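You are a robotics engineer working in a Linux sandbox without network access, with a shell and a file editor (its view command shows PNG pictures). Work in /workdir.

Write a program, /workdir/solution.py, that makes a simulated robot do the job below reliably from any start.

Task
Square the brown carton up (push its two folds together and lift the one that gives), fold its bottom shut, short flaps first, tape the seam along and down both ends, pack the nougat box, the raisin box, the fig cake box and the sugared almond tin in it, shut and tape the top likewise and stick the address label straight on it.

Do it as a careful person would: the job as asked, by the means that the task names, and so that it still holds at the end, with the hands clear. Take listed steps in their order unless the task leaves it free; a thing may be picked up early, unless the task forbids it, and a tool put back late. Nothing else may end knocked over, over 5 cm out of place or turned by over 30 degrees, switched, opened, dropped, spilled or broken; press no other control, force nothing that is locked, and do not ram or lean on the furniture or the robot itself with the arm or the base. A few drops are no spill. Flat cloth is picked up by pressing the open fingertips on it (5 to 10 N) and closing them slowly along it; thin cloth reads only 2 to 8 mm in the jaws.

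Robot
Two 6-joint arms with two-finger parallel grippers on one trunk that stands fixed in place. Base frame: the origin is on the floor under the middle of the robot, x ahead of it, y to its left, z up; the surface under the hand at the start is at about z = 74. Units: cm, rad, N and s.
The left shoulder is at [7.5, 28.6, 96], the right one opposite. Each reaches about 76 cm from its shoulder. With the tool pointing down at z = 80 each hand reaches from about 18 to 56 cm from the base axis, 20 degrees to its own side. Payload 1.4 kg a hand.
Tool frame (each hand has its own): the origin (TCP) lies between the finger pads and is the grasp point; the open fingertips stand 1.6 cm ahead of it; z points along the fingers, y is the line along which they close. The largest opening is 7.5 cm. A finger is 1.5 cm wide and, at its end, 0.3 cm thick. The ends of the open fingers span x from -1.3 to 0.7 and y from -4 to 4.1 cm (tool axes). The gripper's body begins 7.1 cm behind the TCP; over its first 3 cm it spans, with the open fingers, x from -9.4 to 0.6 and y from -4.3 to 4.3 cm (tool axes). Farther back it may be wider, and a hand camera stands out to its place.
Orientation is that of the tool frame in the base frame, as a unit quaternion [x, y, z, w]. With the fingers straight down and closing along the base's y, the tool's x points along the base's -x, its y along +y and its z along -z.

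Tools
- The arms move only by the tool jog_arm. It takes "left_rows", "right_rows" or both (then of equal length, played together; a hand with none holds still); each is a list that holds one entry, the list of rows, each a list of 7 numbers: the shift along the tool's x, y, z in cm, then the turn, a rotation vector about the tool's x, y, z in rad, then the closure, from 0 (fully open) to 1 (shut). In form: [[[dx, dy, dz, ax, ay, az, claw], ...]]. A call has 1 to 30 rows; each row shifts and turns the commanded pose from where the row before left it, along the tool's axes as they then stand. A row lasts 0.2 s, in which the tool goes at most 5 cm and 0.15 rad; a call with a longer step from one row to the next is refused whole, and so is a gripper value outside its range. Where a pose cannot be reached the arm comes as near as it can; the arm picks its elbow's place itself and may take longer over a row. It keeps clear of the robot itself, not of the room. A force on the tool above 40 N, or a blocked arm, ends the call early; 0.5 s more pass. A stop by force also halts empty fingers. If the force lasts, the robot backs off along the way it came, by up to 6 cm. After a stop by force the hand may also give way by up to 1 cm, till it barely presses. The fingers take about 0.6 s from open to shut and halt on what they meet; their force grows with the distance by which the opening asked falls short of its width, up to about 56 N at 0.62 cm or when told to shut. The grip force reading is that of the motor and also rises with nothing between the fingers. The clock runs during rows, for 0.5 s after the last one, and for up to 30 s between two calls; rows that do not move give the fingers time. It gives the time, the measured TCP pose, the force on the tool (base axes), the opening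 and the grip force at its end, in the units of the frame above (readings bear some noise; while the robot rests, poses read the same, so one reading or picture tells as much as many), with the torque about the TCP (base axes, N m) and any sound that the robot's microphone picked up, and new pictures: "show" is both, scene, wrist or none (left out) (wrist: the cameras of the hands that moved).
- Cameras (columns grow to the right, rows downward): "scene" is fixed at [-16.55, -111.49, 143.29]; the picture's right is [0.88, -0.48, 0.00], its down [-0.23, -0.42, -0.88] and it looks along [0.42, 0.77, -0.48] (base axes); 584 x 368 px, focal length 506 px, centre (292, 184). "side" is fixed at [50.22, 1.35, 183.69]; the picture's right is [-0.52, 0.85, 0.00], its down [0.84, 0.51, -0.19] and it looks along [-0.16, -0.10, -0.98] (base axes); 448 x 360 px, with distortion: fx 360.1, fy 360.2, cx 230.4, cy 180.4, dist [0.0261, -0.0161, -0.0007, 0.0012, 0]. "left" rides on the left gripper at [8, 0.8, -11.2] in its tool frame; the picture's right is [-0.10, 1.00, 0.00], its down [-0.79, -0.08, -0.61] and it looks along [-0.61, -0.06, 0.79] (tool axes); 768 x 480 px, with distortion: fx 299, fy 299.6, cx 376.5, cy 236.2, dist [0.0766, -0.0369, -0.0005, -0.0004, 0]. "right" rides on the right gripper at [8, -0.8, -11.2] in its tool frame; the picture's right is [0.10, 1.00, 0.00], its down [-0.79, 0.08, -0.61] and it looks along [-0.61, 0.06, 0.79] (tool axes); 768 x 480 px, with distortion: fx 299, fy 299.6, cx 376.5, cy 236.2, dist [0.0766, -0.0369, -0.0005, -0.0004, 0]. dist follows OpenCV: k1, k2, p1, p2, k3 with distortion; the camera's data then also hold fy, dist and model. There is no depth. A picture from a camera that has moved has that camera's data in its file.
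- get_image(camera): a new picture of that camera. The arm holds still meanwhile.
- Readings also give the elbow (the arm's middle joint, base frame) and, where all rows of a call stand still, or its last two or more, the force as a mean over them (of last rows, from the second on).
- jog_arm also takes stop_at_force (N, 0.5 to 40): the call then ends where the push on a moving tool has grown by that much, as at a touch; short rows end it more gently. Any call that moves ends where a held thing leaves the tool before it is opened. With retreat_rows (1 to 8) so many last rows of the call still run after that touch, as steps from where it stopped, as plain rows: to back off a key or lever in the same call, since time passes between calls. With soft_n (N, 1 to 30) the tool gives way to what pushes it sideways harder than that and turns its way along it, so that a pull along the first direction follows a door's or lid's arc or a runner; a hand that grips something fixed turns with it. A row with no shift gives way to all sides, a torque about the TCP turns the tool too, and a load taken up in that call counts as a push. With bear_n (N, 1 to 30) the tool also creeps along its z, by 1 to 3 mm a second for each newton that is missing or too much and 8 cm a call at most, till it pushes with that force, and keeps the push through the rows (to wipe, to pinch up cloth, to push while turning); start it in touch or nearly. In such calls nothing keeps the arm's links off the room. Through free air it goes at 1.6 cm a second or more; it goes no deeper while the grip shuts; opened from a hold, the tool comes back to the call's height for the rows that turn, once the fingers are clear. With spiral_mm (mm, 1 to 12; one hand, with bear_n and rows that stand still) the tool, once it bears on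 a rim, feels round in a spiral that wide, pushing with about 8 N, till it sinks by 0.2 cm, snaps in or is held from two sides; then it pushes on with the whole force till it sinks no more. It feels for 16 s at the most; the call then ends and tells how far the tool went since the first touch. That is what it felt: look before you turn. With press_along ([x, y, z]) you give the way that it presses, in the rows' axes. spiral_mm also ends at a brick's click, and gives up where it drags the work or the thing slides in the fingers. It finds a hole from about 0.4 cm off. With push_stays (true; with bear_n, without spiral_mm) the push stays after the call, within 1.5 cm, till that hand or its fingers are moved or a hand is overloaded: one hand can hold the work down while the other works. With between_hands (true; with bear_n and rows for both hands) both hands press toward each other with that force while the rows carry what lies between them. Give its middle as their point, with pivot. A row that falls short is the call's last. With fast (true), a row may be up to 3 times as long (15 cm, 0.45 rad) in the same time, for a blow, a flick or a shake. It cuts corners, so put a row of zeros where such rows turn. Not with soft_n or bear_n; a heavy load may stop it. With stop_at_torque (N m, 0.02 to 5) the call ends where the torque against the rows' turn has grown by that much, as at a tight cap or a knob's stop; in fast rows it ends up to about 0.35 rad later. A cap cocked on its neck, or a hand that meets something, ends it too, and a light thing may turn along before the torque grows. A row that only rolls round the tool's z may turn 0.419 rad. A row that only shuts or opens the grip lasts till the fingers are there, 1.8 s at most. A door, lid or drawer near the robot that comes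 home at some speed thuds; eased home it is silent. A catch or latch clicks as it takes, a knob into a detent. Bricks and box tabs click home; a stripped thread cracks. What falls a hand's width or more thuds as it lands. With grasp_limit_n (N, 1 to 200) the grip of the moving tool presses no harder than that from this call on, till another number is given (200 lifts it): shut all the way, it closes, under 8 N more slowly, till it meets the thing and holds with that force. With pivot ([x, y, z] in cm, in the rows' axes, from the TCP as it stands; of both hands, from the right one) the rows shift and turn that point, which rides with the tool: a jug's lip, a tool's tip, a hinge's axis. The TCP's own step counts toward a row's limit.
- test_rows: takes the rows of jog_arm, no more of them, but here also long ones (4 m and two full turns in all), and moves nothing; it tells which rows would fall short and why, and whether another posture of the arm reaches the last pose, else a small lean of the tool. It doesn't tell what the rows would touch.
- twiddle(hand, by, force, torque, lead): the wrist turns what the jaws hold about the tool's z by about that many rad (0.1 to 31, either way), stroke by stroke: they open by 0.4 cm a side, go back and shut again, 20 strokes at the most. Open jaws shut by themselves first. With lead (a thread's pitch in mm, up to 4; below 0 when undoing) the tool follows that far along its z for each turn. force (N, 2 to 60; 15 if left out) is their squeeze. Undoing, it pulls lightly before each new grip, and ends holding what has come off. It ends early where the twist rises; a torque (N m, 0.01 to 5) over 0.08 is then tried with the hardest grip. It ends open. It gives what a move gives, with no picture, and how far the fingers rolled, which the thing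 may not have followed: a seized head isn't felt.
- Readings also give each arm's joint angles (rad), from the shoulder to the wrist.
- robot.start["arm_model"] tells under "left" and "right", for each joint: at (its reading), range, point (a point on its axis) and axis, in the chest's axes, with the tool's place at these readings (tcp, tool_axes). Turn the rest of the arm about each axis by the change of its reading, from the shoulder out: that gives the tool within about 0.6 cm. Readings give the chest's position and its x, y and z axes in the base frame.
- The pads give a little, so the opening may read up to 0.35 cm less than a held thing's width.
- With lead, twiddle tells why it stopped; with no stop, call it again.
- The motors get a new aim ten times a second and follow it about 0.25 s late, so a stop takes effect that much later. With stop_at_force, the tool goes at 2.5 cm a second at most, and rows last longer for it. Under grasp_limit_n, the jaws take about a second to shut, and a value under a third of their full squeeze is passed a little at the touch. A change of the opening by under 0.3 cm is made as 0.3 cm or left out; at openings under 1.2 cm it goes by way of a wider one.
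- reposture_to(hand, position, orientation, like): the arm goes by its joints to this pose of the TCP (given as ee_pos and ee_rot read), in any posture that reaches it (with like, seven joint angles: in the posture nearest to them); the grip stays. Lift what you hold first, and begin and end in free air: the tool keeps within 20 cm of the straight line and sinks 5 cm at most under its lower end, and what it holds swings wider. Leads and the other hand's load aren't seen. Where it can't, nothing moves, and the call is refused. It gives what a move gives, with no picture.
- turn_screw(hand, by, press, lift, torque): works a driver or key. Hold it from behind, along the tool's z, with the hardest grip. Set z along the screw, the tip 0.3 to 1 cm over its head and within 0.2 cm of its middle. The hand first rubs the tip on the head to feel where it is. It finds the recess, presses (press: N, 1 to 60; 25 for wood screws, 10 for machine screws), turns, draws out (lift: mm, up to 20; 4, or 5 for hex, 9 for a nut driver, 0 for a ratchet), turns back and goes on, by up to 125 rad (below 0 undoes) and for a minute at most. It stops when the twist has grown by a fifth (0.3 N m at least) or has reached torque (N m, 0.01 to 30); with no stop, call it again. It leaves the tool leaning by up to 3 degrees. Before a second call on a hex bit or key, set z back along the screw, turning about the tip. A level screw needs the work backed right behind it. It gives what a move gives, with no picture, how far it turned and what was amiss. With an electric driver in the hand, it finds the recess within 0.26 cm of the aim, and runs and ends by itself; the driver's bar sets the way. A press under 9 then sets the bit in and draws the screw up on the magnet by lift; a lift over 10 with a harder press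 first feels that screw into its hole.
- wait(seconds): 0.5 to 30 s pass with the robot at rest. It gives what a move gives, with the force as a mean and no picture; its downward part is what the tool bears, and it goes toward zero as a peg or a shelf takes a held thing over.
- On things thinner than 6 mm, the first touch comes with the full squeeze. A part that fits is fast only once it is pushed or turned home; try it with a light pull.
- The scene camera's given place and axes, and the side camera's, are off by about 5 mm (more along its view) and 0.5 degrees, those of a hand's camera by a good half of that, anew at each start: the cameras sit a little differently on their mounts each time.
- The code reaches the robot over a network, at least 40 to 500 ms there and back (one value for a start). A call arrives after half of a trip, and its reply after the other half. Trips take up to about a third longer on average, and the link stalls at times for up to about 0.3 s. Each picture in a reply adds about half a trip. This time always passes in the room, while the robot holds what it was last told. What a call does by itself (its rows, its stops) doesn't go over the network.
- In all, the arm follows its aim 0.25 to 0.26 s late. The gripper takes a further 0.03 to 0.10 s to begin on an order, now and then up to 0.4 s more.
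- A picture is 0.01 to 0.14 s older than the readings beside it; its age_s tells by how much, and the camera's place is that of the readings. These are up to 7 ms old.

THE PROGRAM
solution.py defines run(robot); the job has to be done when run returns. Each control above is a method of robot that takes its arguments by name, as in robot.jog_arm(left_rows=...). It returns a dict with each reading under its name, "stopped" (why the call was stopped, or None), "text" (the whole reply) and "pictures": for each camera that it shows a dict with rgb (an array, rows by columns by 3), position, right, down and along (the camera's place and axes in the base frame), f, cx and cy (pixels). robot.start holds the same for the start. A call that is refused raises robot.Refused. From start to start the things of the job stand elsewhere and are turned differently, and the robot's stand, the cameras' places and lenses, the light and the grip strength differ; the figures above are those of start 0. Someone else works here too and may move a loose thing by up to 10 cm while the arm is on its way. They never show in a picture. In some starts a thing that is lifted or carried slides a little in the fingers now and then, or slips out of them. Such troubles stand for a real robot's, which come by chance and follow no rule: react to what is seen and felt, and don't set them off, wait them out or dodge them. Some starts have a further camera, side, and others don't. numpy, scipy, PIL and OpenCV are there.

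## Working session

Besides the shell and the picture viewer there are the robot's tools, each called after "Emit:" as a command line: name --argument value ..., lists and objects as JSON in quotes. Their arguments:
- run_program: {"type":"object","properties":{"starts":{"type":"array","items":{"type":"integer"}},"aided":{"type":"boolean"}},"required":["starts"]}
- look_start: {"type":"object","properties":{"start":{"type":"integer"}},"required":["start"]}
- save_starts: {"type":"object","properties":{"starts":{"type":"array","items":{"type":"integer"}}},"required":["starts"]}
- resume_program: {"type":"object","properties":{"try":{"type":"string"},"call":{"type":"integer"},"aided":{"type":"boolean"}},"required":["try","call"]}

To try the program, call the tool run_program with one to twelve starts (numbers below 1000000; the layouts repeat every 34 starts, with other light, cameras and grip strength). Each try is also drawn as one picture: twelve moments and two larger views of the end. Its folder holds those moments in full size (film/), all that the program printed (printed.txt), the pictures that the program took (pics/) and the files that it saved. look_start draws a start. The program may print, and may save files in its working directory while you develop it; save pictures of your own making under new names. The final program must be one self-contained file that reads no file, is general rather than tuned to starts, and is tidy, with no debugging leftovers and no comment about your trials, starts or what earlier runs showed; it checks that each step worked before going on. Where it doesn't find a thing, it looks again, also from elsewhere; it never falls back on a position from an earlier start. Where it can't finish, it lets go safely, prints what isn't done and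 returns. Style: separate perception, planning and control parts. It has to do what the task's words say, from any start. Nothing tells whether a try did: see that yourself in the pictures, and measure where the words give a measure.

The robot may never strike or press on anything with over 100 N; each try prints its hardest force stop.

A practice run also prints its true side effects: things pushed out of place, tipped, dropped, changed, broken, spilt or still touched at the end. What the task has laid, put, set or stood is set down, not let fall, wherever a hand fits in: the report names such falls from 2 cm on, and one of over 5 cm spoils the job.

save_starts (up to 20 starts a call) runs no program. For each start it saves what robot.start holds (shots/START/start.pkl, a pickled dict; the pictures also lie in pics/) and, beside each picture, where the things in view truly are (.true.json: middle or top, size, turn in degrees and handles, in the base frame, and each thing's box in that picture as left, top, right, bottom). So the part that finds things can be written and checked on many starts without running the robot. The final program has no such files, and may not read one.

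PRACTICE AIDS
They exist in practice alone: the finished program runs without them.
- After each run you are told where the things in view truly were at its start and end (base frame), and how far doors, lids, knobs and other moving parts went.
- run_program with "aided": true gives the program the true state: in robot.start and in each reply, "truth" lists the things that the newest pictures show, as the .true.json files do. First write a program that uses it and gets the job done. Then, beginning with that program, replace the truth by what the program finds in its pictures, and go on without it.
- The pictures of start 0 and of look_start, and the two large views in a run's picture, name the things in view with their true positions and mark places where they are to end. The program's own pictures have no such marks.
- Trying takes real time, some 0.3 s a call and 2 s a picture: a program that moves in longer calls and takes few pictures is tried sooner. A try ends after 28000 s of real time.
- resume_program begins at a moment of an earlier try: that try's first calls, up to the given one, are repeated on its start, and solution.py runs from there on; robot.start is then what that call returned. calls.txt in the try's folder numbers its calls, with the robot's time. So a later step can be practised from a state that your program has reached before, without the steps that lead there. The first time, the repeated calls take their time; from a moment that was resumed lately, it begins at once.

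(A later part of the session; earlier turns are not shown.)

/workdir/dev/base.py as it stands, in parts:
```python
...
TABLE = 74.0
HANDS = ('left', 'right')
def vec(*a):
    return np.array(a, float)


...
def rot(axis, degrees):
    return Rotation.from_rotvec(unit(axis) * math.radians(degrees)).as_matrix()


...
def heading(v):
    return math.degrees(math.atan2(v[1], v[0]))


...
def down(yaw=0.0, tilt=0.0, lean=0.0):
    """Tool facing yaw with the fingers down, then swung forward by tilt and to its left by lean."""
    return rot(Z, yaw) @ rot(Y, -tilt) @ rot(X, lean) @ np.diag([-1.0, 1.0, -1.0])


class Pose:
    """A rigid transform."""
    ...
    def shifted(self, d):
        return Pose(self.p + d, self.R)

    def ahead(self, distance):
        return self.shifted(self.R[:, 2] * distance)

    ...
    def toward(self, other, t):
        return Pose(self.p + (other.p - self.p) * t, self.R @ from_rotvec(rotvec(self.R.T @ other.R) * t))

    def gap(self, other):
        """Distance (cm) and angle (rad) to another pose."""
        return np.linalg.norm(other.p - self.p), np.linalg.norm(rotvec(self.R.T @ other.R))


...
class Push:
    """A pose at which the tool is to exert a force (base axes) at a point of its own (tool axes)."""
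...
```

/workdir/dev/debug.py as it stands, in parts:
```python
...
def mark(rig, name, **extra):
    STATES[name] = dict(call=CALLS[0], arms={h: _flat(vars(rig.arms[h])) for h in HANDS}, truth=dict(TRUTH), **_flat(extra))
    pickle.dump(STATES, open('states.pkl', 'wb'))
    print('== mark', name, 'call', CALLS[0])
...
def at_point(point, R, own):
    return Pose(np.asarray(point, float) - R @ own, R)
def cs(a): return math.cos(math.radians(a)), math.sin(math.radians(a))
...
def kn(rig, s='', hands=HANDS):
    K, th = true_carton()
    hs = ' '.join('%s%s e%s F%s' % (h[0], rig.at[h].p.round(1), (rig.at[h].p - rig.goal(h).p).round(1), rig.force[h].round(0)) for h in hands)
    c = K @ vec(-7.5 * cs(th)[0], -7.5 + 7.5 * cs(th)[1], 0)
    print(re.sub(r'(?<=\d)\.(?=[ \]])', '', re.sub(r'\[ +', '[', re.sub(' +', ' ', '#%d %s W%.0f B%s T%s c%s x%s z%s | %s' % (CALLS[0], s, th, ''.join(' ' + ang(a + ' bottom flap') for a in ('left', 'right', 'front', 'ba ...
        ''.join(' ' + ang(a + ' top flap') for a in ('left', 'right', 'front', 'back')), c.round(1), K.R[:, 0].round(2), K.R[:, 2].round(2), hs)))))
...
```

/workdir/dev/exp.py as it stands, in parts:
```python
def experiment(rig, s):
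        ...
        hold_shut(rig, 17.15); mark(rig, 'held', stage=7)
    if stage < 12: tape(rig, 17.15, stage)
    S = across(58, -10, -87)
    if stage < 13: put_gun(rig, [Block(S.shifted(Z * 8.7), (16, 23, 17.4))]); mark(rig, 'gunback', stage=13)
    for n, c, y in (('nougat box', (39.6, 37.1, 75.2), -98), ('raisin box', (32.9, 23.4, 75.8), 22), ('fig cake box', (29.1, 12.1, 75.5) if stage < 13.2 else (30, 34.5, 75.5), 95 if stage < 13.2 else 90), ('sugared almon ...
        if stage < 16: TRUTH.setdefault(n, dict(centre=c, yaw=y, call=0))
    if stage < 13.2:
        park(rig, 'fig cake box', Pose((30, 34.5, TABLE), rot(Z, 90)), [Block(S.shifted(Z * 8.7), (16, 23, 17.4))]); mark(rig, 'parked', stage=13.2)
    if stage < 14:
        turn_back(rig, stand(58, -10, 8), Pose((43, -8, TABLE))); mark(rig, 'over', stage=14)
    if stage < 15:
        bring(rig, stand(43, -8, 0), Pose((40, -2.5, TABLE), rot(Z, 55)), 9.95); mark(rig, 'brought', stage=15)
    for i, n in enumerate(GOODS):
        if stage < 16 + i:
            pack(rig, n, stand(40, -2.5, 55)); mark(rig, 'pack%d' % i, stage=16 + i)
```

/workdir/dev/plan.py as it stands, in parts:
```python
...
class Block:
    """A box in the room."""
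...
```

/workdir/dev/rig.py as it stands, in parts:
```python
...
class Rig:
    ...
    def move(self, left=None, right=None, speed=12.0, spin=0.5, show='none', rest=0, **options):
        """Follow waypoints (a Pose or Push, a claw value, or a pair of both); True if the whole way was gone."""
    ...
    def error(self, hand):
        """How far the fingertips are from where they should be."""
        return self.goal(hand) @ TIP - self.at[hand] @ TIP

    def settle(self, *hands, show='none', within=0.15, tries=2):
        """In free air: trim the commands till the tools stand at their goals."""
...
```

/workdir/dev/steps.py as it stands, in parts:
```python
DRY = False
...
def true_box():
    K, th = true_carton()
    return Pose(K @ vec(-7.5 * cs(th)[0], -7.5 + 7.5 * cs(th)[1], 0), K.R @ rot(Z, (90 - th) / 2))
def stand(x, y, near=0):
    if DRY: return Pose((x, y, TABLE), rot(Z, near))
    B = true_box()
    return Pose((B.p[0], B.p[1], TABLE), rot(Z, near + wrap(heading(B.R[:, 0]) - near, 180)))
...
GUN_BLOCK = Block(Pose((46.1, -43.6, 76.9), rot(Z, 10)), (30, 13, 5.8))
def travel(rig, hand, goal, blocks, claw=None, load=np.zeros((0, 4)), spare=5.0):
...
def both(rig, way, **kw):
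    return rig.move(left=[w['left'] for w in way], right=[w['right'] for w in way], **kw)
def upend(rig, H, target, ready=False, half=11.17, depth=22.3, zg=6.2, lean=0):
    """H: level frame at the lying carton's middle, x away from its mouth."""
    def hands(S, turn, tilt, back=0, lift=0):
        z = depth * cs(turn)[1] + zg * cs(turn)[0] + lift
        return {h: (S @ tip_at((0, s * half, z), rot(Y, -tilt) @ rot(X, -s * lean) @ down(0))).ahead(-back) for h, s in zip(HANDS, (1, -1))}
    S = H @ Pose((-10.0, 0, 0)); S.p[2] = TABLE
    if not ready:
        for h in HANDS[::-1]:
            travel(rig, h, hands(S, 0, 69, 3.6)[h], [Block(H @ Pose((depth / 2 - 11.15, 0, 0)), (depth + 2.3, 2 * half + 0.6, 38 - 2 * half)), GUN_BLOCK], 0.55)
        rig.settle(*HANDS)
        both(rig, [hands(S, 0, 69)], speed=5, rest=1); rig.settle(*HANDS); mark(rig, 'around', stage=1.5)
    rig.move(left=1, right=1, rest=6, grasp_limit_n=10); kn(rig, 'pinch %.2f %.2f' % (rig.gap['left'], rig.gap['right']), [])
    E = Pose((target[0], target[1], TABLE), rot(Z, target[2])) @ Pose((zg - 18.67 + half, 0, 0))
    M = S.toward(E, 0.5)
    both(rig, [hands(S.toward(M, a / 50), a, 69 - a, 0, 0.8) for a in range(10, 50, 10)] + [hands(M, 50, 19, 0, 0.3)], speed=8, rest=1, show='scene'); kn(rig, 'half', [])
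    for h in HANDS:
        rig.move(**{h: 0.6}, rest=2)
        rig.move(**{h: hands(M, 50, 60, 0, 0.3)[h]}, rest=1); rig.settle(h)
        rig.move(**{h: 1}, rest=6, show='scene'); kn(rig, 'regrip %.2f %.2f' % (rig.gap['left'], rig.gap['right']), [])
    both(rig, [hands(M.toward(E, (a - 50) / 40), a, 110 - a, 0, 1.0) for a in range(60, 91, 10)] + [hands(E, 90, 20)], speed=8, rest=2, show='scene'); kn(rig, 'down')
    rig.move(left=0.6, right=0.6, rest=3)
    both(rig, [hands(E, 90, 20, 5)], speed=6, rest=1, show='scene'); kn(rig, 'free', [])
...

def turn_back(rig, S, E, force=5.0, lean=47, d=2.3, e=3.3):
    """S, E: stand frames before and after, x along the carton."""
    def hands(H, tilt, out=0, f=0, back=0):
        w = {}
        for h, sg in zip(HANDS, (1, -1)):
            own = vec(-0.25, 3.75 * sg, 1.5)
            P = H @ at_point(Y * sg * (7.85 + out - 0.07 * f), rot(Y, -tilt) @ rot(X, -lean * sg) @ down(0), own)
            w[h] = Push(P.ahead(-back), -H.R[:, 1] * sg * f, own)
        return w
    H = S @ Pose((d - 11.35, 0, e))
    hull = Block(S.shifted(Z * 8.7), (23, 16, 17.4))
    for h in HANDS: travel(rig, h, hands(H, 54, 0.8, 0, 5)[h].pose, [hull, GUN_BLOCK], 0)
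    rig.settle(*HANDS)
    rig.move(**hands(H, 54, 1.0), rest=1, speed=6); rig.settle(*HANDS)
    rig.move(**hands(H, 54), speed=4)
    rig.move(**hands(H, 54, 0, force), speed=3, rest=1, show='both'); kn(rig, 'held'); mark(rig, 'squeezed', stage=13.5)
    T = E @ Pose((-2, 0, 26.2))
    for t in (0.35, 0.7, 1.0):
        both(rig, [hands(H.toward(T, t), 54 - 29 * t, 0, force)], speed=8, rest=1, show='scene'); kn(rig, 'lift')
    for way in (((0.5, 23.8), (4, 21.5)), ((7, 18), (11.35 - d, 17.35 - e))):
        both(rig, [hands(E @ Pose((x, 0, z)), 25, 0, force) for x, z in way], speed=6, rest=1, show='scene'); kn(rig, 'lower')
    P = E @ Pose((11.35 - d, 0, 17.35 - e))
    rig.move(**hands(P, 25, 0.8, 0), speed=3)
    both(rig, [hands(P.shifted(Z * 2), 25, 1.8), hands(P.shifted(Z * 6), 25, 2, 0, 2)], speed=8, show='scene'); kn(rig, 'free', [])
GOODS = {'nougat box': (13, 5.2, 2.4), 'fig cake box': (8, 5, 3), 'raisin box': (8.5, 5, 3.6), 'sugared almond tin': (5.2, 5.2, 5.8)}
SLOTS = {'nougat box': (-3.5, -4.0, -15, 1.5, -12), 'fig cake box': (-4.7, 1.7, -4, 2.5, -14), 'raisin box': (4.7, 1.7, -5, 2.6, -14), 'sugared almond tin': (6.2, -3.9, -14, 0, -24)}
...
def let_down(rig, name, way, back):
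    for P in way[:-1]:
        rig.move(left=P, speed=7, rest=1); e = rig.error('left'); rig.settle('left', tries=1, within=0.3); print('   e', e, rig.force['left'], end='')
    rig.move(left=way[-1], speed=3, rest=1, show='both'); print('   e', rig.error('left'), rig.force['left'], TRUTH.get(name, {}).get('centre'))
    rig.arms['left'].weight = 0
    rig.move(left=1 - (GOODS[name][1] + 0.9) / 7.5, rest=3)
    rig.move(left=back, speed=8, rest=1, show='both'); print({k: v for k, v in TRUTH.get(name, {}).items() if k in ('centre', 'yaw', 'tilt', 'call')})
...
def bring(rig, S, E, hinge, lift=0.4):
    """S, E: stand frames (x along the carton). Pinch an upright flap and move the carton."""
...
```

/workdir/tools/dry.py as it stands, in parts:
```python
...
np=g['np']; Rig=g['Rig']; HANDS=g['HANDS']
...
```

View /workdir/view/a.png

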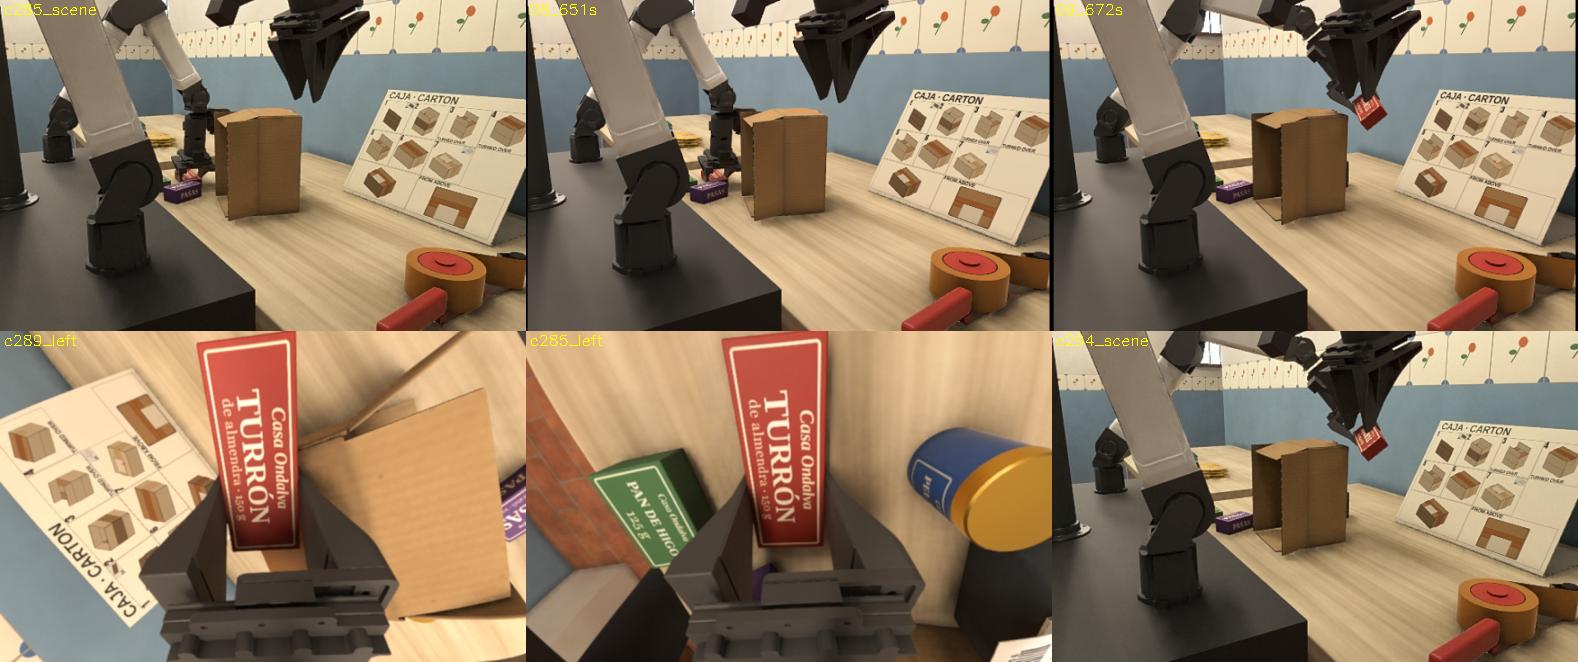

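```bash
cd /workdir; sed -n '/^def topple/,/^def experiment/p' runs/081_start42/solution.py | head -50; cat runs/081_start42/printed.txt; cat tools/dry.py; cat tools/mk.py
```

```text
def topple(rig, S, E, force=6.0, p0=78, p1=14, lean=42):
    """S: stand frame, x along the carton; E: where the pinch ends."""
    d, zg = 2.6, 10.2
    def hands(H, a, out=0, f=0, back=0):
        R = rot(Y, -(p0 + (p1 - p0) * a / 90))
        w = {}
        for h, sg in zip(HANDS, (1, -1)):
            own = vec(-0.25, 3.75 * sg, 1.5)
            w[h] = Push((H @ at_point(Y * sg * (7.85 + out), R @ rot(X, -lean * sg) @ down(0), own)).ahead(-back), -H.R[:, 1] * sg * f, own)
        return w
    H = S @ Pose((d - 11.35, 0, zg))
    hull = Block(S.shifted(Z * 8.7), (23, 16, 17.4))
    for h in HANDS: travel(rig, h, hands(H, 0, 0.8, 0, 5)[h].pose, [hull, GUN_BLOCK], 0)
    rig.settle(*HANDS)
    rig.move(**hands(H, 0, 1.0), rest=1, speed=6); rig.settle(*HANDS)
    rig.move(**hands(H, 0), speed=4)
    rig.move(**hands(H, 0, 0, force), speed=3, rest=1, show='both'); kn(rig, 'held'); mark(rig, 'squeezed', stage=13.5)
    def at(a, lift=0.8):
        P = H.toward(E, a / 90); P.p[2] = TABLE + (22.7 - d) * cs(a)[1] + zg * cs(a)[0] + lift
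        return P
    for a0 in (0, 30, 60):
        both(rig, [hands(at(a), a, 0, force) for a in range(a0 + 10, a0 + 31, 10)], speed=8, rest=1, show='scene'); kn(rig, 'turn%d' % (a0 + 30))
    P = at(90, -0.3)
    rig.move(**hands(P, 90, 0, force), speed=3, rest=1); kn(rig, 'down')
    rig.move(**hands(P, 90, 0.6, 0), speed=3)
    both(rig, [hands(P, 90, 1.2, 0, 2), hands(P, 90, 1, 0, 6)], speed=8, show='scene'); kn(rig, 'free', [])

RESUME = 'eJytWH9QFOcZPuSHgkD9QQEV6aEtEE0IChMSC35rUA45BTx+iI2Iy93Cnhy31709EWxabATU7KiJm6QhmWk6ptHUhjTBaCeduJdINBptYhKLTgY9wsiJOIHYltR0Brv37fetd7d3QNruH7D37bvf9zzP+z7vfrutYc89mKiBx5NCOh9mJC0WQT/Eh5Fso12AQxaqjpPPaNJqEtCAFGohmwQdGJXv5sPqGdIiDZeWlK0R+Hiro9HWnFFjZFgqo9Fh4cwky5LNAh9dw1JGxmrnWIeREw4JfDiMFPjpVpMcckjQa9qE/JBaoUMwCOn6EH1om0DH8uEmrtlGeW6ZVveosHePfDWUD8kViouLi+5JB/yj13BC7d78xI9nJ18eSCsg2o9U7f5F9zSivmHg3fPuTYQgXaZj6FmeVeg5yhr60HaBnr83vzB//mcfvNjTJ7qKL4UsD3GDvutL6Z4OF/hy2xMLC89dA3fiH3m6fuUgWJydZ25P7BffOpV1tPesW4yeO04bP/997tmZXz2/23xD9KzTIfChxkaTQEcFWFH6keDLhV4QkEnMMf3+8btriB8XlbY90BBG9MwAi66MT8zkIYlJwnLziuO/6RPZhPLXDi9yg5d3Lpl3wuICFw889u3Mm9fAxrWl619aMAhaXOeP/zGnX+wde/fbAx+7xTlFi7iry0pE/kc5F7ZSCpNpJBeUiLRcYu9hW15UQgExlr75wAf/nEbsjOvS9d+aHOa56o59oX/oE/82kHvwzheDQPOwMd/2qQsMx19/8PWD18CW0cqUIw2DoKt/14E3x1xicuL5fZu+coutTNaWNMYBDMOGpB69AjOCY9ifOyhBvWREG8xwpuZ7Hp6JpfJjzVLdTzbrKED/Rb/f/uMQLh/GsebGAJOGypMmdudd7a8cPiZeWXcu8fL4cfHX+yrBrez3ALw5ooky19OcoMNA+Uh5pIYMBHTqBSfP9qmI5+180XPchas6+HAWriq1BDoC/6BnKCDoyGBF4iH0g8vta99PXk2sMB774R6xwJmdJR1zKyZ1Zdepg3feLhoWn7LP/OX8FWfE+KRd/NNPXQdF2q8fPgNOi3Pg7xHwJLx+AkyHWFyiMRrcfu/S0dx31lXdbDkxjIqETp2okKNbdq7eU7aaiH3jk7GY0QLn9tPV/5r3+MQYPYX8SviusQspw+KvKtxHMr/5UPw6tfOV2bEu8GH1pSR3Yo9YX7XidnnbCBAWvvy7DT99G0Tce+HmnmyXWPKPTa5Zl58Vsz6LTy98XsH46ORmW00U9rfEdbkLnBcvSEfS5Bi/af/uGaF5WPxoVdOW0pQz4m+fOXdyy8A1YEv64uB3fz0tXrL2rdy8ewS82rljf+qVbvCXY0vcnbrrYuaX6duTj7aKD91Iq37ploKx4P/rMnp98PkiPBV6b0TxTxCfidHjMA4WK10evBJZ49mtNds+AavSPko7X9YFci5m7N3W8Sf5vif0Gnpz4HuN0r1x/w5vLMhY4Mz0VG/WAIjfL4593hsJ1XdIDpGebhwNH5pRdSxj5bRNnucqfIhayUZKegzWskyTVWskWY6xSj3LSFk5lhKqhXQdsQ66rVPn1HhyeuGijqiQRyg+zG5uQVGPyHx1xGKIIUsHruKo0GbPk9lJtcpNIYwzWzhB/zMJC8NwNRxjq2mR5yivg4eOqJRXovgQqZsQrVtlI4fohxx8lJVx1JOctpbZAS3/hs8I/SacKB8jfZxHJwY0I/0WDFiC0cbhyFAZNkV365xVMlL6uKT6OzDe0Iriy+bJpOiTfrgizFa72UQhTHO99dSiS3yoxFVmun4e0nSxQvk1eIIBZmNcS5GKHlxIQdXaUSxptput3pp4jSBNCLucFyIHL2n4O6IsL5miaIJPorFo3Up+A2pSh6D744quM9dLGjRQXsh8xxC2PCQHkY6KhzC44DwYm1aFbYYGBUj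YNjqDYyNQmD+2OXapaFjKpCUtjYzVpOXMVoQw0BWEc20qkm4VBlz2GEqPjFMpJ+Ukwauu1kygIc6FP84Y0mRiKbtdayFrKQuC6DeI0OmRUYkcLFL5Vh8Vk3HmUxE6jea+is5KVdWXb0ITlgfL8Gy5ndQyHMc0ausspA0hTPYxgDoKQV53FfkgASdesf50z/beQtklw8DQYoTZqcU0cSjJhzcy26VIqdE5WKv0P4zcYbbD28BIV1xLv65LB5yHe6PybK/e58yH28zbGS5Yk1OAhFoZqX0RlYcgQj7STju4GsZGWeU7kWxeWqpEgnuSSUVSR+GqQ2lw/kRh3o2qxYXEKZIHJHEUHVEISQ9gWegbnljxpCSDpIXyquSF3A0n06FO4UxVmhNeb0jhS9+aIvtoj5U40kZp6x3YYr5jiCaaQ7IJdpmfuVYiksQDuL69zEUsmoK5sFz4seAscOIQtBQZoLnCvOAnpoQ+IUDa4GVMRKUffmD65wKrdv8EJ0XJBdLCGYNzr8wl5aLiLjyfci5m1ZLGhgCFuNCHkSoI8VIeWkv9zaoIq8dwU/1D1HWInSmqnIm4r8d1v8x/XwDrUM7h1Ll7vhNMyl0VhLiXlqGcpvgbTOFeQqD6TfW3qYo7wB4Ug3lwQwESUqvy/H/hwVi5AUvbD2/mCwL0aCUEN2hVXyyz+/FWhxiC9p5Jc66eTHn2DOnAoHw+Zd6RsJS9rBuvLnRv56or7n9w7iDK4PJAzt0Y8f2YxMptZsIM+oUE7UZlvJ9r1SGGYK6dvHLVk5W3ooAhXSsKnjLvGJgjb9r4lWW+OpVKmO8LzFq0inM5gqzUsGqToYQuG8RK4FqeaJOBtQCvo1wrhHw2GWoguLjRJgPclnWf2iajZT+8GX8lPSXVO2xf/i938eoOB0N8VVL2VylK7Z9B4IIzFwWPneN26oByMhqIeUk0mjwTt88K/+2VbL2pMXekyMGI+QtSnUBak9eJb5ivAoV4u6ts3rFTVHWiDlUcM5Faw23Jf94w3KYDrg2eU0OQOlHPji2E1MK3TU0t+/twum1VIRqNXiPtyOBbg7aOokwU6/MVwOeC31cAbAjl5aLMgsTx+gqQji+m4aaXjAmirwAIIf4KoFF/BVC2bcrbi8ShKVc2Bsr4Yc9XDTtH1lOCPsaR8R/TGueP'
def experiment(rig, s):
#242 held W88 B 90 90 90 90 T 0~ -0 1 0 c[57.9 -9.5 86.4] x[0.99 0.11 -0 ] z[-0 0 -1] | l[44.7 -5.8 85 ] e[-0.3 -0.7 0.3] F[-1 6 0] r[45.9 -16.8 84.4] e[-0.4 0.3 -0.3] F[0 -5 -1]
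== mark squeezed call 242
#243 turn30 W88 B 90 90 90 90 T 0~ -0 1 0 c[57.7 -9.4 90.4] x[0.81 0.04 -0.58] z[-0.58 -0.02 -0.81] | l[45.3 -4.9 95.7] e[-0.1 -0.6 0.3] F[0 5 -2] r[45.5 -16 95.3] e[-0.8 0.5 -0.2] F[0 -5 -2]
#244 turn60 W88 B 90 90 90 90 T 1 2 1 0 c[49.8 -9.5 87 ] x[-0.25 -0.02 -0.97] z[-0.97 -0.01 0.25] | l[46 -4.2 99.9] e[-0.2 -0.6 -0.2] F[-0 5 -0] r[46 -15.2 99.9] e[-0.7 0.5 -0.2] F[-2 -4 -2]
#245 turn90 W88 B 90 90 90 90 T 1 2 1 0 c[48 -8.6 86.1] x[-0.46 0.04 -0.88] z[-0.89 0 0.46] | l[47.7 -3.6 99.6] e[0.3 -0.7 1.3] F[-3 4 1] r[47.4 -14.7 99 ] e[0 0.4 0.7] F[-2 -6 1]
#246 down W88 B 90 90 90 90 T 1 7 1 0 c[48 -8.5 86.1] x[-0.48 0.03 -0.88] z[-0.88 -0.02 0.48] | l[47.7 -3.4 98.5] e[0.3 -0.5 1.3] F[1 5 3] r[47.7 -14.6 98.5] e[0.3 0.5 1.3] F[-0 -5 2]
#248 free W88 B 90 90 90 90 T 1~ 2 1 0 c[38.9 -8.8 85.4] x[0 0.04 -1 ] z[-1 0.01 0 ] | 
== mark toppled call 248
travel right margin -0.11 [ 1.19 -0.68  3.16 -0.27 -0.93 -0.59] room [ 5.97 -7.09] [ 6.9 -7.1 -1.   1.4 19.8 46.2 33.7 22.7 50.6 38.7 45.8 24.7]
no route
#!/usr/bin/env python3
# dry.py [start]: kinematic dry run of solution.py (no contact); observe() returns the expected pose
import sys,pickle,os,json,glob
start=int(sys.argv[1]) if len(sys.argv)>1 else 8
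src=open('/workdir/solution.py').read(); os.makedirs('/tmp/dry',exist_ok=True); os.chdir('/tmp/dry')
g={'DRY':True}; exec(compile(src,'solution.py','exec'),g); g['DRY']=True
np=g['np']; Rig=g['Rig']; HANDS=g['HANDS']
class R:
    def wait(self,seconds): T[0]+=seconds; return {}
r=R(); r.start=pickle.load(open(f'/workdir/shots/{start}/start.pkl','rb'))
r.start['truth']=[t for f in glob.glob(f'/workdir/shots/{start}/pics/*.true.json') for t in (lambda j:j if isinstance(j,list) else j['things'])(json.load(open(f)))]
T=[0.0]
def where():
    f=sys._getframe(2); o=[]
    while f and len(o)<2:
        if f.f_code.co_name not in('move','<genexpr>','settle','travel','play'): o.append('%s:%d'%(f.f_code.co_name,f.f_lineno))
        f=f.f_back
    return ' '.join(o)
def play(self,plans,show,options):
    g['CALLS'][0]+=1; n=len(next(iter(plans.values()))); T[0]+=.2*n+.8
    for h,p in plans.items():
        ms=[g['solve_arm'](h,s[3])[:2] for s in p]; q,m=min(ms,key=lambda a:a[1])
        tr=min((g['TRUNK'].distance(c)-rr).min() for c,rr in (g['arm_balls'](h,a[0],np.array([[-4.4,0,-10,7.]])) for a in ms))
        if m<0.06 or tr<0: print('DRY #%d'%g['CALLS'][0],where(),h,'margin %.2f'%m,q,'trunk %.1f'%tr)
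    for h,p in plans.items():
        c,rr=g['arm_balls'](h,np.array([g['solve_arm'](h,s[0])[0] for s in p]),g['hand_balls'](7.5*(1-p[-1][2])))
        ds=[(b.distance(c)-rr).min() for b in g['true_blocks']()[-2:]]
        if min(ds)<1: print('DRY #%d'%g['CALLS'][0],where(),h,'feeder/board',np.round(ds,1))
    ap=min(g['arms_apart'](*[plans[h][i][3] if h in plans else self.arms[h].cmd for h in HANDS]) for i in range(n))
    if ap<2.5: print('DRY #%d'%g['CALLS'][0],where(),'apart %.1f'%ap)
    for h,p in plans.items():
        a=self.arms[h]; a.goal,a.torque,a.claw,a.cmd,a.drift,a.trim=p[-1]; a.at=self.at[h]=a.goal; self.gap[h]=7.5*(1-a.claw)
    return True
Rig.play=play
Rig.reply={}
_init=Rig.__init__
def init(self,robot):
    _init(self,robot); self.reply=dict(self.reply,left_gripper_force=0)
Rig.__init__=init
Rig.feel=lambda self,hand,way,reach,*a,**k: (self.move(**{hand:self.goal(hand).shifted(g['unit'](way)*reach/2)}),self.goal(hand))[1]
Rig.skim=Rig.feel
Rig.look=lambda self,n: None
g['kn']=g['note']=lambda *a,**k: None
_restore=g['restore']
def restore(rig):
    s=_restore(rig)
    if s:
        g['TRUTH'].update(s['truth'])
    for h in HANDS: rig.at[h]=rig.arms[h].goal; rig.gap[h]=7.5*(1-rig.arms[h].claw)
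    return s
g['restore']=restore
g['run'](r); print('dry time %.0f s, calls %d'%(T[0],g['CALLS'][0]))
#!/usr/bin/env python3
# mk.py exp.py [run mark] -> solution.py
import sys,pickle,base64,zlib,glob
src=''.join(open(f).read() for f in ['dev/base.py','dev/plan.py','dev/rig.py','dev/debug.py','dev/steps.py'])
res=''
if len(sys.argv)>2:
    d=glob.glob('runs/%03d_*'%int(sys.argv[2]))[0]
    s=pickle.load(open(d+'/states.pkl','rb'))[sys.argv[3]]
    res=base64.b64encode(zlib.compress(pickle.dumps(s))).decode(); print('resume',d,s['call'])
open('solution.py','w').write(src+'\nRESUME = %r\n'%res+open(sys.argv[1]).read())
```

```bash
cd /workdir; python3 - <<'E'
import re
s=open('dev/steps.py').read()
a=s.index('def turn_back'); b=s.index('GOODS = {')
s=s[:a]+'''def topple(rig, S, E, force=6.0, p0=68, p1=14, lean=42, d=3.0, zg=12.5):
    """S: stand frame, x along the carton; E: where the pinch ends."""
    def hands(H, a, out=0, f=0, back=0):
        R = rot(Y, -(p0 + (p1 - p0) * a / 90))
        w = {}
        for h, sg in zip(HANDS, (1, -1)):
            own = vec(-0.25, 3.75 * sg, 1.5)
            w[h] = Push((H @ at_point(Y * sg * (7.85 + out), R @ rot(X, -lean * sg) @ down(0), own)).ahead(-back), -H.R[:, 1] * sg * f, own)
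        return w
    H = S @ Pose((d - 11.35, 0, zg))
    hull = Block(S.shifted(Z * 8.7), (23, 16, 17.4))
    for h in HANDS: travel(rig, h, hands(H, 0, 0.8, 0, 5)[h].pose, [hull, GUN_BLOCK], 0)
    rig.settle(*HANDS)
    rig.move(**hands(H, 0, 1.0), rest=1, speed=6); rig.settle(*HANDS)
    rig.move(**hands(H, 0), speed=4)
    rig.move(**hands(H, 0, 0, force), speed=3, rest=1, show='both'); kn(rig, 'held')
    def at(a, lift=0.8):
        P = H.toward(E, a / 90); P.p[2] = TABLE + (22.7 - d) * cs(a)[1] + zg * cs(a)[0] + lift * cs(a)[1]
        return P
    for a0 in (0, 45):
        both(rig, [hands(at(a, 1.5 if a == 90 else 0), a, 0, force) for a in range(a0 + 9, a0 + 46, 9)], speed=7, rest=2, show='scene'); kn(rig, 'turn%d' % (a0 + 45))
    P = at(90, -0.5)
    rig.move(**hands(P, 90, 0, force), speed=3, rest=1); kn(rig, 'down')
    rig.move(**hands(P, 90, 0.6, 0), speed=3)
    both(rig, [hands(P, 90, 1.2, 0, 2), hands(P, 90, 1, 0, 6)], speed=8, show='scene'); kn(rig, 'free', [])
'''+s[b:]
s=s.replace("""rig.move(left=P, speed=7, rest=1); e = rig.error('left'); rig.settle""","""rig.move(left=P, speed=7, rest=1); e = rig.error('left')
        if np.linalg.norm(e) > 2.0: rig.move(left=(), show='both'); print('stuck', e); raise SystemExit
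        rig.settle""")
open('dev/steps.py','w').write(s)
s=open('dev/exp.py').read()
s=s.replace("""    if stage < 14:
        turn_back(rig, stand(58, -10, 8), Pose((43, -8, TABLE))); mark(rig, 'over', stage=14)
""","""    if stage < 13.6:
        topple(rig, stand(58, -10, 8), Pose((50, -8, TABLE))); mark(rig, 'toppled', stage=13.6)
    if stage < 14:
        T0 = true_box()
        H = Pose((50, -8, 85.3)) if DRY else Pose(T0.p, rot(Z, heading(-T0.R[:, 2])))
        upend(rig, H, (44, -8, 10), half=7.67, depth=15.2, zg=11.0, lean=9); mark(rig, 'over', stage=14)
""")
open('dev/exp.py','w').write(s)
E
python3 tools/mk.py dev/exp.py 84 parked; python3 tools/dry.py | grep -o -e 'DRY.*' -e 'travel.*' -e 'dry.*' -e '.*Error.*' -e 'no route'
```

```text
resume runs/084_start42 246
travel right margin 0.08 [ 0.62 -0.02  2.97 -0.98 -0.42 -0.23] room [4.78 1.45] [ 6.9  2.9  6.7  1.5 18.3 43.7 32.8 44.1 45.4 32.3 34.6 16.9]
dry time 242 s, calls 335
```

Emit:
resume_program --try "084_start42" --call 246 --aided true

```text
start 42: the program ran to its end; ended at 615 s after 24 calls; force stops 0; side effects: pc carton front top is still touched; picture: runs/086_start42/film.png
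truly, at the start (base frame, cm): brown carton middle [44.7, -4.5, 74.2], turned -90.0 degrees; nougat box middle [39.6, 37.1, 75.2], turned -98.0 degrees; brown carton inside top [40.5, -4.5, 81.8], turned -90.0 degrees; raisin box middle [32.9, 23.4, 75.8], turned 22.0 degrees; fig cake box middle [29.1, 12.1, 75.5], turned 95.0 degrees; sugared almond tin middle [50.3, 34.2, 76.9], turned -42.0 degrees; address label middle [55.2, 23.0, 81.5], turned -90.0 degrees; brown carton front bottom flap middle [36.1, -4.5, 74.2], turned to 0.0 degrees (shut 90.0, open 0.0); brown carton left bottom flap middle [36.5, -1.0, 74.8], turned to 0.0 degrees (shut 90.0, open 0.0); brown carton back bottom flap middle [36.1, -19.5, 75.1], turned to 0.0 degrees (shut 90.0, open 0.0); brown carton left wall middle [44.7, -1.0, 74.8], turned to 2.0 degrees (shut 90.0, open 0.0); brown carton right bottom flap middle [36.5, -23.0, 74.4], turned to -0.0 degrees (shut 90.0, open 0.0); brown carton back wall middle [44.7, -19.5, 75.1], turned to 178.0 degrees (shut 90.0, open 0.0); brown carton right wall middle [44.7, -23.0, 74.4], turned to 2.0 degrees (shut 90.0, open 0.0); label feeder middle [57.8, 23.0, 77.7], turned -90.0 degrees; brown carton left top flap middle [52.9, -1.0, 74.8], turned to 0.0 degrees (shut 90.0, open 0.0)
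truly, at the end (base frame, cm): brown carton middle [58.9, 0.7, 82.9], turned 2.0 degrees; nougat box middle [39.6, 37.1, 75.2], turned -98.0 degrees; raisin box middle [32.9, 23.4, 75.8], turned 22.0 degrees; fig cake box middle [29.9, 35.2, 75.5], turned -89.0 degrees; sugared almond tin middle [50.3, 34.2, 76.9], turned -42.0 degrees; address label middle [55.2, 23.0, 81.5], turned -90.0 degrees; brown carton back top flap middle [59.6, -14.3, 91.8], turned to 1.5 degrees (shut 90.0, open 0.0); brown carton front top flap middle [58.5, 1.0, 91.5], turned to -2.3 degrees (shut 90.0, open 0.0); brown carton left top flap middle [48.0, -7.3, 90.7], turned to 0.9 degrees (shut 90.0, open 0.0); brown carton left wall middle [48.3, -7.4, 82.5], turned to 88.0 degrees (shut 90.0, open 0.0); brown carton back wall middle [60.1, -14.6, 83.2], turned to 92.0 degrees (shut 90.0, open 0.0); brown carton left bottom flap middle [52.4, -7.2, 78.2], turned to 89.9 degrees (shut 90.0, open 0.0); brown carton front bottom flap middle [59.3, -3.2, 78.1], turned to 90.2 degrees (shut 90.0, open 0.0); brown carton back bottom flap middle [60.2, -10.9, 78.3], turned to 90.2 degrees (shut 90.0, open 0.0); brown carton right top flap middle [70.2, -6.3, 91.9], turned to 0.1 degrees (shut 90.0, open 0.0); brown carton right bottom flap middle [67.1, -6.8, 79.0], turned to 89.9 degrees (shut 90.0, open 0.0)
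truly, parts that move: brown carton front bottom flap turns from 90 (shut) to 0 (open) degrees: 0 at the start, 0 to 90.3 on the way, 90.2 at the end; brown carton left bottom flap turns from 90 (shut) to 0 (open) degrees: 0 at the start, 0 to 90 on the way, 89.9 at the end; brown carton back bottom flap turns from 90 (shut) to 0 (open) degrees: 0 at the start, 0 to 90.2 on the way, 90.2 at the end; brown carton left wall turns from 90 (shut) to 0 (open) degrees: 2 at the start, 2 to 88 on the way, 88 at the end; brown carton right bottom flap turns from 90 (shut) to 0 (open) degrees: -0 at the start, -0 to 90 on the way, 89.9 at the end; brown carton back wall turns from 90 (shut) to 0 (open) degrees: 178 at the start, 92 to 178 on the way, 92 at the end; brown carton right wall turns from 90 (shut) to 0 (open) degrees: 2 at the start, 2 to 88 on the way, 88 at the end; brown carton left top flap turns from 90 (shut) to 0 (open) degrees: 0 at the start, 0 to 0.9 on the way, 0.9 at the end
#255 held W88 B 90 90 90 90 T 0 -0 1 0 c[57.9 -9.4 86.4] x[0.99 0.11 -0 ] z[-0 0 -1] | l[45 -5.7 87.7] e[-0.5 -0.6 0 ] F[-1 6 1] r[46.5 -16.6 87.4] e[-0.4 0.5 -0.2] F[1 -5 1]
#256 turn45 W88 B 90 90 90 90 T 0~ -0 1 0 c[56.3 -8.9 90.7] x[0.71 0.02 -0.7 ] z[-0.7 -0.02 -0.71] | l[46.6 -4.1 99.2] e[-0.3 -0.7 -0.1] F[-1 5 -1] r[47.1 -15.1 99.2] e[-0.5 0.5 -0.1] F[0 -4 -1]
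#257 turn90 W88 B 90 90 90 90 T 0~ -0 2 0 c[55.8 -8.1 89.7] x[0.54 0.02 -0.84] z[-0.84 0.03 -0.54] | l[49 -2.8 100 ] e[0.2 -0.8 1.3] F[-2 5 2] r[49 -13.9 99.6] e[0.2 0.2 0.9] F[-3 -5 0]
#258 down W88 B 90 90 90 90 T 0~ -0 2 -0 c[55.9 -7.8 89.7] x[0.54 0.02 -0.84] z[-0.84 0.02 -0.54] | l[49 -2.6 98.3] e[0.1 -0.7 1.7] F[1 5 4] r[49.1 -13.7 98.2] e[0.2 0.4 1.5] F[2 -7 6]
#260 free W88 B 90~ 90~ 90~ 90~ T 1 0 1 -0 c[71.3 -8.6 85.8] x[-0.6 0.03 -0.8 ] z[-0.8 0 0.6] | 
== mark toppled call 260
== mark around call 267
#268 pinch 0.34 0.00 W88 B 90 90~ 90 90 T 1 0 -5 2 c[72.3 -8.2 86 ] x[-0.51 0.04 -0.86] z[-0.86 0.01 0.51] | 
!! #269 left  row 11 (row 11: the arm can't take that pose from this posture; short by 0.5 cm and 0.07 rad)
#270 abort W88 B 90 90 90 90 T 1 0 -2 2 c[59.6 -7 83.2] x[-1 -0.04 -0.06] z[-0.06 0.02 1 ] | l[51.8 -0.8 94.9] e[-7.9 -0.1 9.5] F[-1 0 -1] r[52.6 -16.3 94.4] e[-7.1 0.3 9 ] F[-3 -1 -1]
```

```bash
cd /workdir; python3 - <<'E'
s=open('dev/steps.py').read()
a=s.index('    def at(a, lift=0.8):\n        P = H.toward(E, a / 90); P.p[2] = TABLE + (22.7'); b=s.index("    rig.move(**hands(P, 90, 0.6, 0), speed=3)")
s=s[:a]+'''    top = math.hypot(22.7 - d, zg) + 2.0
    def at(t, z):
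        P = H.toward(E, t); P.p[2] = TABLE + z
        return P
    both(rig, [hands(at(t, zg + (top - zg) * t), 90 * t, 0, force) for t in np.linspace(0.1, 1, 10)], speed=6, rest=6, show='scene'); kn(rig, 'hung')
    P = at(1, 22.7 - d - 0.5)
    rig.move(**hands(P, 90, 0, force), speed=3, rest=1, show='scene'); kn(rig, 'down')
'''+s[b:]
s=s.replace("""rig.move(left=1, right=1, rest=6, grasp_limit_n=10); kn(rig, 'pinch %.2f %.2f' % (rig.gap['left'], rig.gap['right']), [])""","""rig.move(left=1, right=1, rest=6, grasp_limit_n=10); kn(rig, 'pinch %.2f %.2f' % (rig.gap['left'], rig.gap['right']), [])
    assert DRY or min(rig.gap.values()) > 0.1""")
open('dev/steps.py','w').write(s)
E
python3 tools/mk.py dev/exp.py 84 parked; python3 tools/dry.py | grep -o -e 'DRY.*' -e 'travel.*' -e 'dry.*' -e '.*Error.*' -e 'no route'
```

```text
resume runs/084_start42 246
travel right margin 0.08 [ 0.62 -0.02  2.97 -0.98 -0.42 -0.23] room [4.78 1.45] [ 6.9  2.9  6.7  1.5 18.3 43.7 32.8 44.1 45.4 32.3 34.6 16.9]
dry time 243 s, calls 334
```

Emit:
resume_program --try "084_start42" --call 246 --aided true

```text
start 42: the program ran to its end; ended at 592 s after 13 calls; force stops 0; side effects: none; picture: runs/087_start42/film.png
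truly, at the start (base frame, cm): brown carton middle [44.7, -4.5, 74.2], turned -90.0 degrees; nougat box middle [39.6, 37.1, 75.2], turned -98.0 degrees; brown carton inside top [40.5, -4.5, 81.8], turned -90.0 degrees; raisin box middle [32.9, 23.4, 75.8], turned 22.0 degrees; fig cake box middle [29.1, 12.1, 75.5], turned 95.0 degrees; sugared almond tin middle [50.3, 34.2, 76.9], turned -42.0 degrees; address label middle [55.2, 23.0, 81.5], turned -90.0 degrees; brown carton front bottom flap middle [36.1, -4.5, 74.2], turned to 0.0 degrees (shut 90.0, open 0.0); brown carton left bottom flap middle [36.5, -1.0, 74.8], turned to 0.0 degrees (shut 90.0, open 0.0); brown carton back bottom flap middle [36.1, -19.5, 75.1], turned to 0.0 degrees (shut 90.0, open 0.0); brown carton left wall middle [44.7, -1.0, 74.8], turned to 2.0 degrees (shut 90.0, open 0.0); brown carton right bottom flap middle [36.5, -23.0, 74.4], turned to -0.0 degrees (shut 90.0, open 0.0); brown carton back wall middle [44.7, -19.5, 75.1], turned to 178.0 degrees (shut 90.0, open 0.0); brown carton right wall middle [44.7, -23.0, 74.4], turned to 2.0 degrees (shut 90.0, open 0.0); label feeder middle [57.8, 23.0, 77.7], turned -90.0 degrees; brown carton left top flap middle [52.9, -1.0, 74.8], turned to 0.0 degrees (shut 90.0, open 0.0)
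truly, at the end (base frame, cm): brown carton middle [42.2, -0.1, 85.4], turned -90.0 degrees; nougat box middle [39.6, 37.1, 75.2], turned -98.0 degrees; brown carton inside top [46.5, -7.7, 85.1], turned -90.0 degrees; raisin box middle [32.9, 23.4, 75.8], turned 22.0 degrees; fig cake box middle [29.9, 35.2, 75.5], turned -89.0 degrees; sugared almond tin middle [50.3, 34.2, 76.9], turned -42.0 degrees; address label middle [55.2, 23.0, 81.5], turned -90.0 degrees; brown carton right wall middle [42.3, -8.2, 96.5], turned to 87.9 degrees (shut 90.0, open 0.0); brown carton right bottom flap middle [46.7, -8.1, 92.7], turned to 89.9 degrees (shut 90.0, open 0.0); brown carton back wall middle [42.3, -15.5, 85.3], turned to 92.1 degrees (shut 90.0, open 0.0); brown carton front bottom flap middle [47.0, -3.9, 85.2], turned to 90.2 degrees (shut 90.0, open 0.0); brown carton back bottom flap middle [47.1, -11.6, 85.5], turned to 90.2 degrees (shut 90.0, open 0.0); brown carton right top flap middle [34.0, -8.2, 96.5], turned to 0.0 degrees (shut 90.0, open 0.0); brown carton front top flap middle [33.6, -0.2, 85.4], turned to 0.7 degrees (shut 90.0, open 0.0); brown carton back top flap middle [33.7, -15.5, 85.3], turned to 0.3 degrees (shut 90.0, open 0.0); brown carton left bottom flap middle [46.7, -7.4, 78.0], turned to 89.9 degrees (shut 90.0, open 0.0)
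truly, parts that move: brown carton front bottom flap turns from 90 (shut) to 0 (open) degrees: 0 at the start, 0 to 90.3 on the way, 90.2 at the end; brown carton left bottom flap turns from 90 (shut) to 0 (open) degrees: 0 at the start, 0 to 90 on the way, 89.9 at the end; brown carton back bottom flap turns from 90 (shut) to 0 (open) degrees: 0 at the start, 0 to 90.2 on the way, 90.2 at the end; brown carton left wall turns from 90 (shut) to 0 (open) degrees: 2 at the start, 2 to 87.9 on the way, 87.9 at the end; brown carton right bottom flap turns from 90 (shut) to 0 (open) degrees: -0 at the start, -0 to 90 on the way, 89.9 at the end; brown carton back wall turns from 90 (shut) to 0 (open) degrees: 178 at the start, 92.1 to 178 on the way, 92.1 at the end; brown carton right wall turns from 90 (shut) to 0 (open) degrees: 2 at the start, 2 to 87.9 on the way, 87.9 at the end; brown carton left top flap turns from 90 (shut) to 0 (open) degrees: 0 at the start, 0 to 0 on the way, 0 at the end
#255 held W88 B 90 90 90 90 T 0~ -0 1 0 c[57.9 -9.4 86.4] x[0.99 0.11 -0 ] z[-0 0 -1] | l[44.9 -5.7 87.6] e[-0.6 -0.6 -0.1] F[-1 4 2] r[46.4 -16.7 87.5] e[-0.5 0.4 -0.1] F[1 -5 1]
#256 hung W88 B 90 90 90 90 T 0~ -0 1 0 c[48.5 -8.1 90.3] x[-0.31 -0.04 -0.95] z[-0.95 0.02 0.31] | l[48.6 -2.6 102.6] e[-0.2 -0.6 -0.2] F[-3 5 -2] r[48.5 -13.6 102.8] e[-0.3 0.5 0 ] F[-2 -5 -2]
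#257 down W88 B 90 90 90 90 T 0~ -0 1 0 c[48.8 -7.7 86.2] x[-0.31 0.04 -0.95] z[-0.95 -0 0.31] | l[48.8 -2.6 98.2] e[-0 -0.7 1.5] F[-1 4 -0] r[48.8 -13.7 97.8] e[-0 0.3 1.1] F[4 -6 4]
#259 free W88 B 90 90 90 90 T 0~ 0 1 0 c[42.2 -7.8 85.4] x[-0 0.04 -1 ] z[-1 -0.01 0 ] | 
== mark toppled call 259
travel right margin -0.09 [ 0.96 -0.39  3.14 -0.68 -0.72 -0.4 ] room [ 5.18 -4.75] [ 6.9 -4.8  1.2  1.4 19.7 44.7 32.6 43.9 48.3 36.1 42.3 23.1]
no route
```

```bash
cd /workdir; python3 - <<'E'
s=open('dev/steps.py').read()
a=s.index('    top = math.hypot(22.7 - d, zg) + 2.0'); b=s.index("    rig.move(**hands(P, 90, 0.6, 0), speed=3)")
s=s[:a]+'''    top = math.hypot(22.7 - d, zg) + 2.0
    def at(t, z, x=5.5):
        P = H.toward(E @ Pose(X * x), t); P.p[2] = TABLE + z
        return P
    both(rig, [hands(at(t, zg + (top - zg) * t), 90 * t, 0, force) for t in np.linspace(0.1, 1, 10)], speed=6, rest=6, show='scene'); kn(rig, 'hung')
    P = at(1, 22.7 - d, 0)
    both(rig, [hands(Q, 90, 0, force) for Q in (at(1, 24.4 - d), at(1, 23.7 - d, 2.5), P)], speed=3, rest=1, show='scene'); kn(rig, 'down')
'''+s[b:]
s=s.replace("p0=68, p1=14","p0=68, p1=20")
s=s.replace("depth=22.3, zg=6.2, lean=0):","depth=22.3, zg=6.2, lean=0, t0=69):").replace("hands(S, 0, 69, 3.6)","hands(S, 0, t0, 3.6)").replace("hands(S, 0, 69)","hands(S, 0, t0)").replace("a, 69 - a, 0, 0.8)","a, t0 - a, 0, 0.8)").replace("hands(M, 50, 19, 0, 0.3)","hands(M, 50, t0 - 50, 0, 0.3)")
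open('dev/steps.py','w').write(s)
s=open('dev/exp.py').read()
s=s.replace("Pose((50, -8, TABLE))); mark(rig, 'toppled'","Pose((46, -4, TABLE))); mark(rig, 'toppled'").replace("H = Pose((50, -8, 85.3))","H = Pose((46.5, -4, 85.3))").replace("(44, -8, 10), half=7.67, depth=15.2, zg=11.0, lean=9)","(44, -4, 10), half=7.67, depth=15.2, zg=11.0, lean=9, t0=63)").replace("bring(rig, stand(43, -8, 0)","bring(rig, stand(44, -4, 10)")
open('dev/exp.py','w').write(s)
E
python3 tools/mk.py dev/exp.py 84 parked; python3 tools/dry.py | grep -o -e 'DRY.*' -e 'travel.*' -e 'dry.*' -e '.*Error.*' -e 'no route'
```

```text
resume runs/084_start42 246
travel right margin 0.19 [ 0.85 -0.16  2.86 -0.56 -0.59 -0.42] room [ 4.87 -0.66] [ 8.9 -0.7  7.9  1.3 22.7 40.4 29.  40.3 43.  30.5 38.  14.8]
travel left margin 0.46 [-1.05  0.09  2.59 -0.45  0.75  0.57] room [ 4.87 -0.66] [ 8.9 -0.7 14.3  1.3 39.4 24.4 13.9 23.4 28.3 18.3 38.   6.5]
dry time 248 s, calls 335
```

```bash
cd /workdir; sed -i 's/lean=9, t0=63/lean=9, t0=60/' dev/exp.py; python3 tools/mk.py dev/exp.py 84 parked; python3 tools/dry.py | grep -o -e 'DRY.*' -e 'travel.*' -e 'dry.*' -e '.*Error.*' -e 'no route'
```

```text
resume runs/084_start42 246
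travel right margin 0.24 [ 0.82 -0.19  2.81 -0.43 -0.55 -0.44] room [ 4.87 -0.64] [ 9.9 -0.6  8.5  1.1 22.8 40.5 29.1 40.4 43.  30.5 37.9 14.2]
travel left margin 0.50 [-1.03  0.06  2.55 -0.34  0.71  0.6 ] room [ 4.87 -0.64] [ 9.9 -0.6 14.8  1.1 39.4 24.5 14.1 23.6 28.3 18.2 37.9  6.3]
dry time 249 s, calls 335
```

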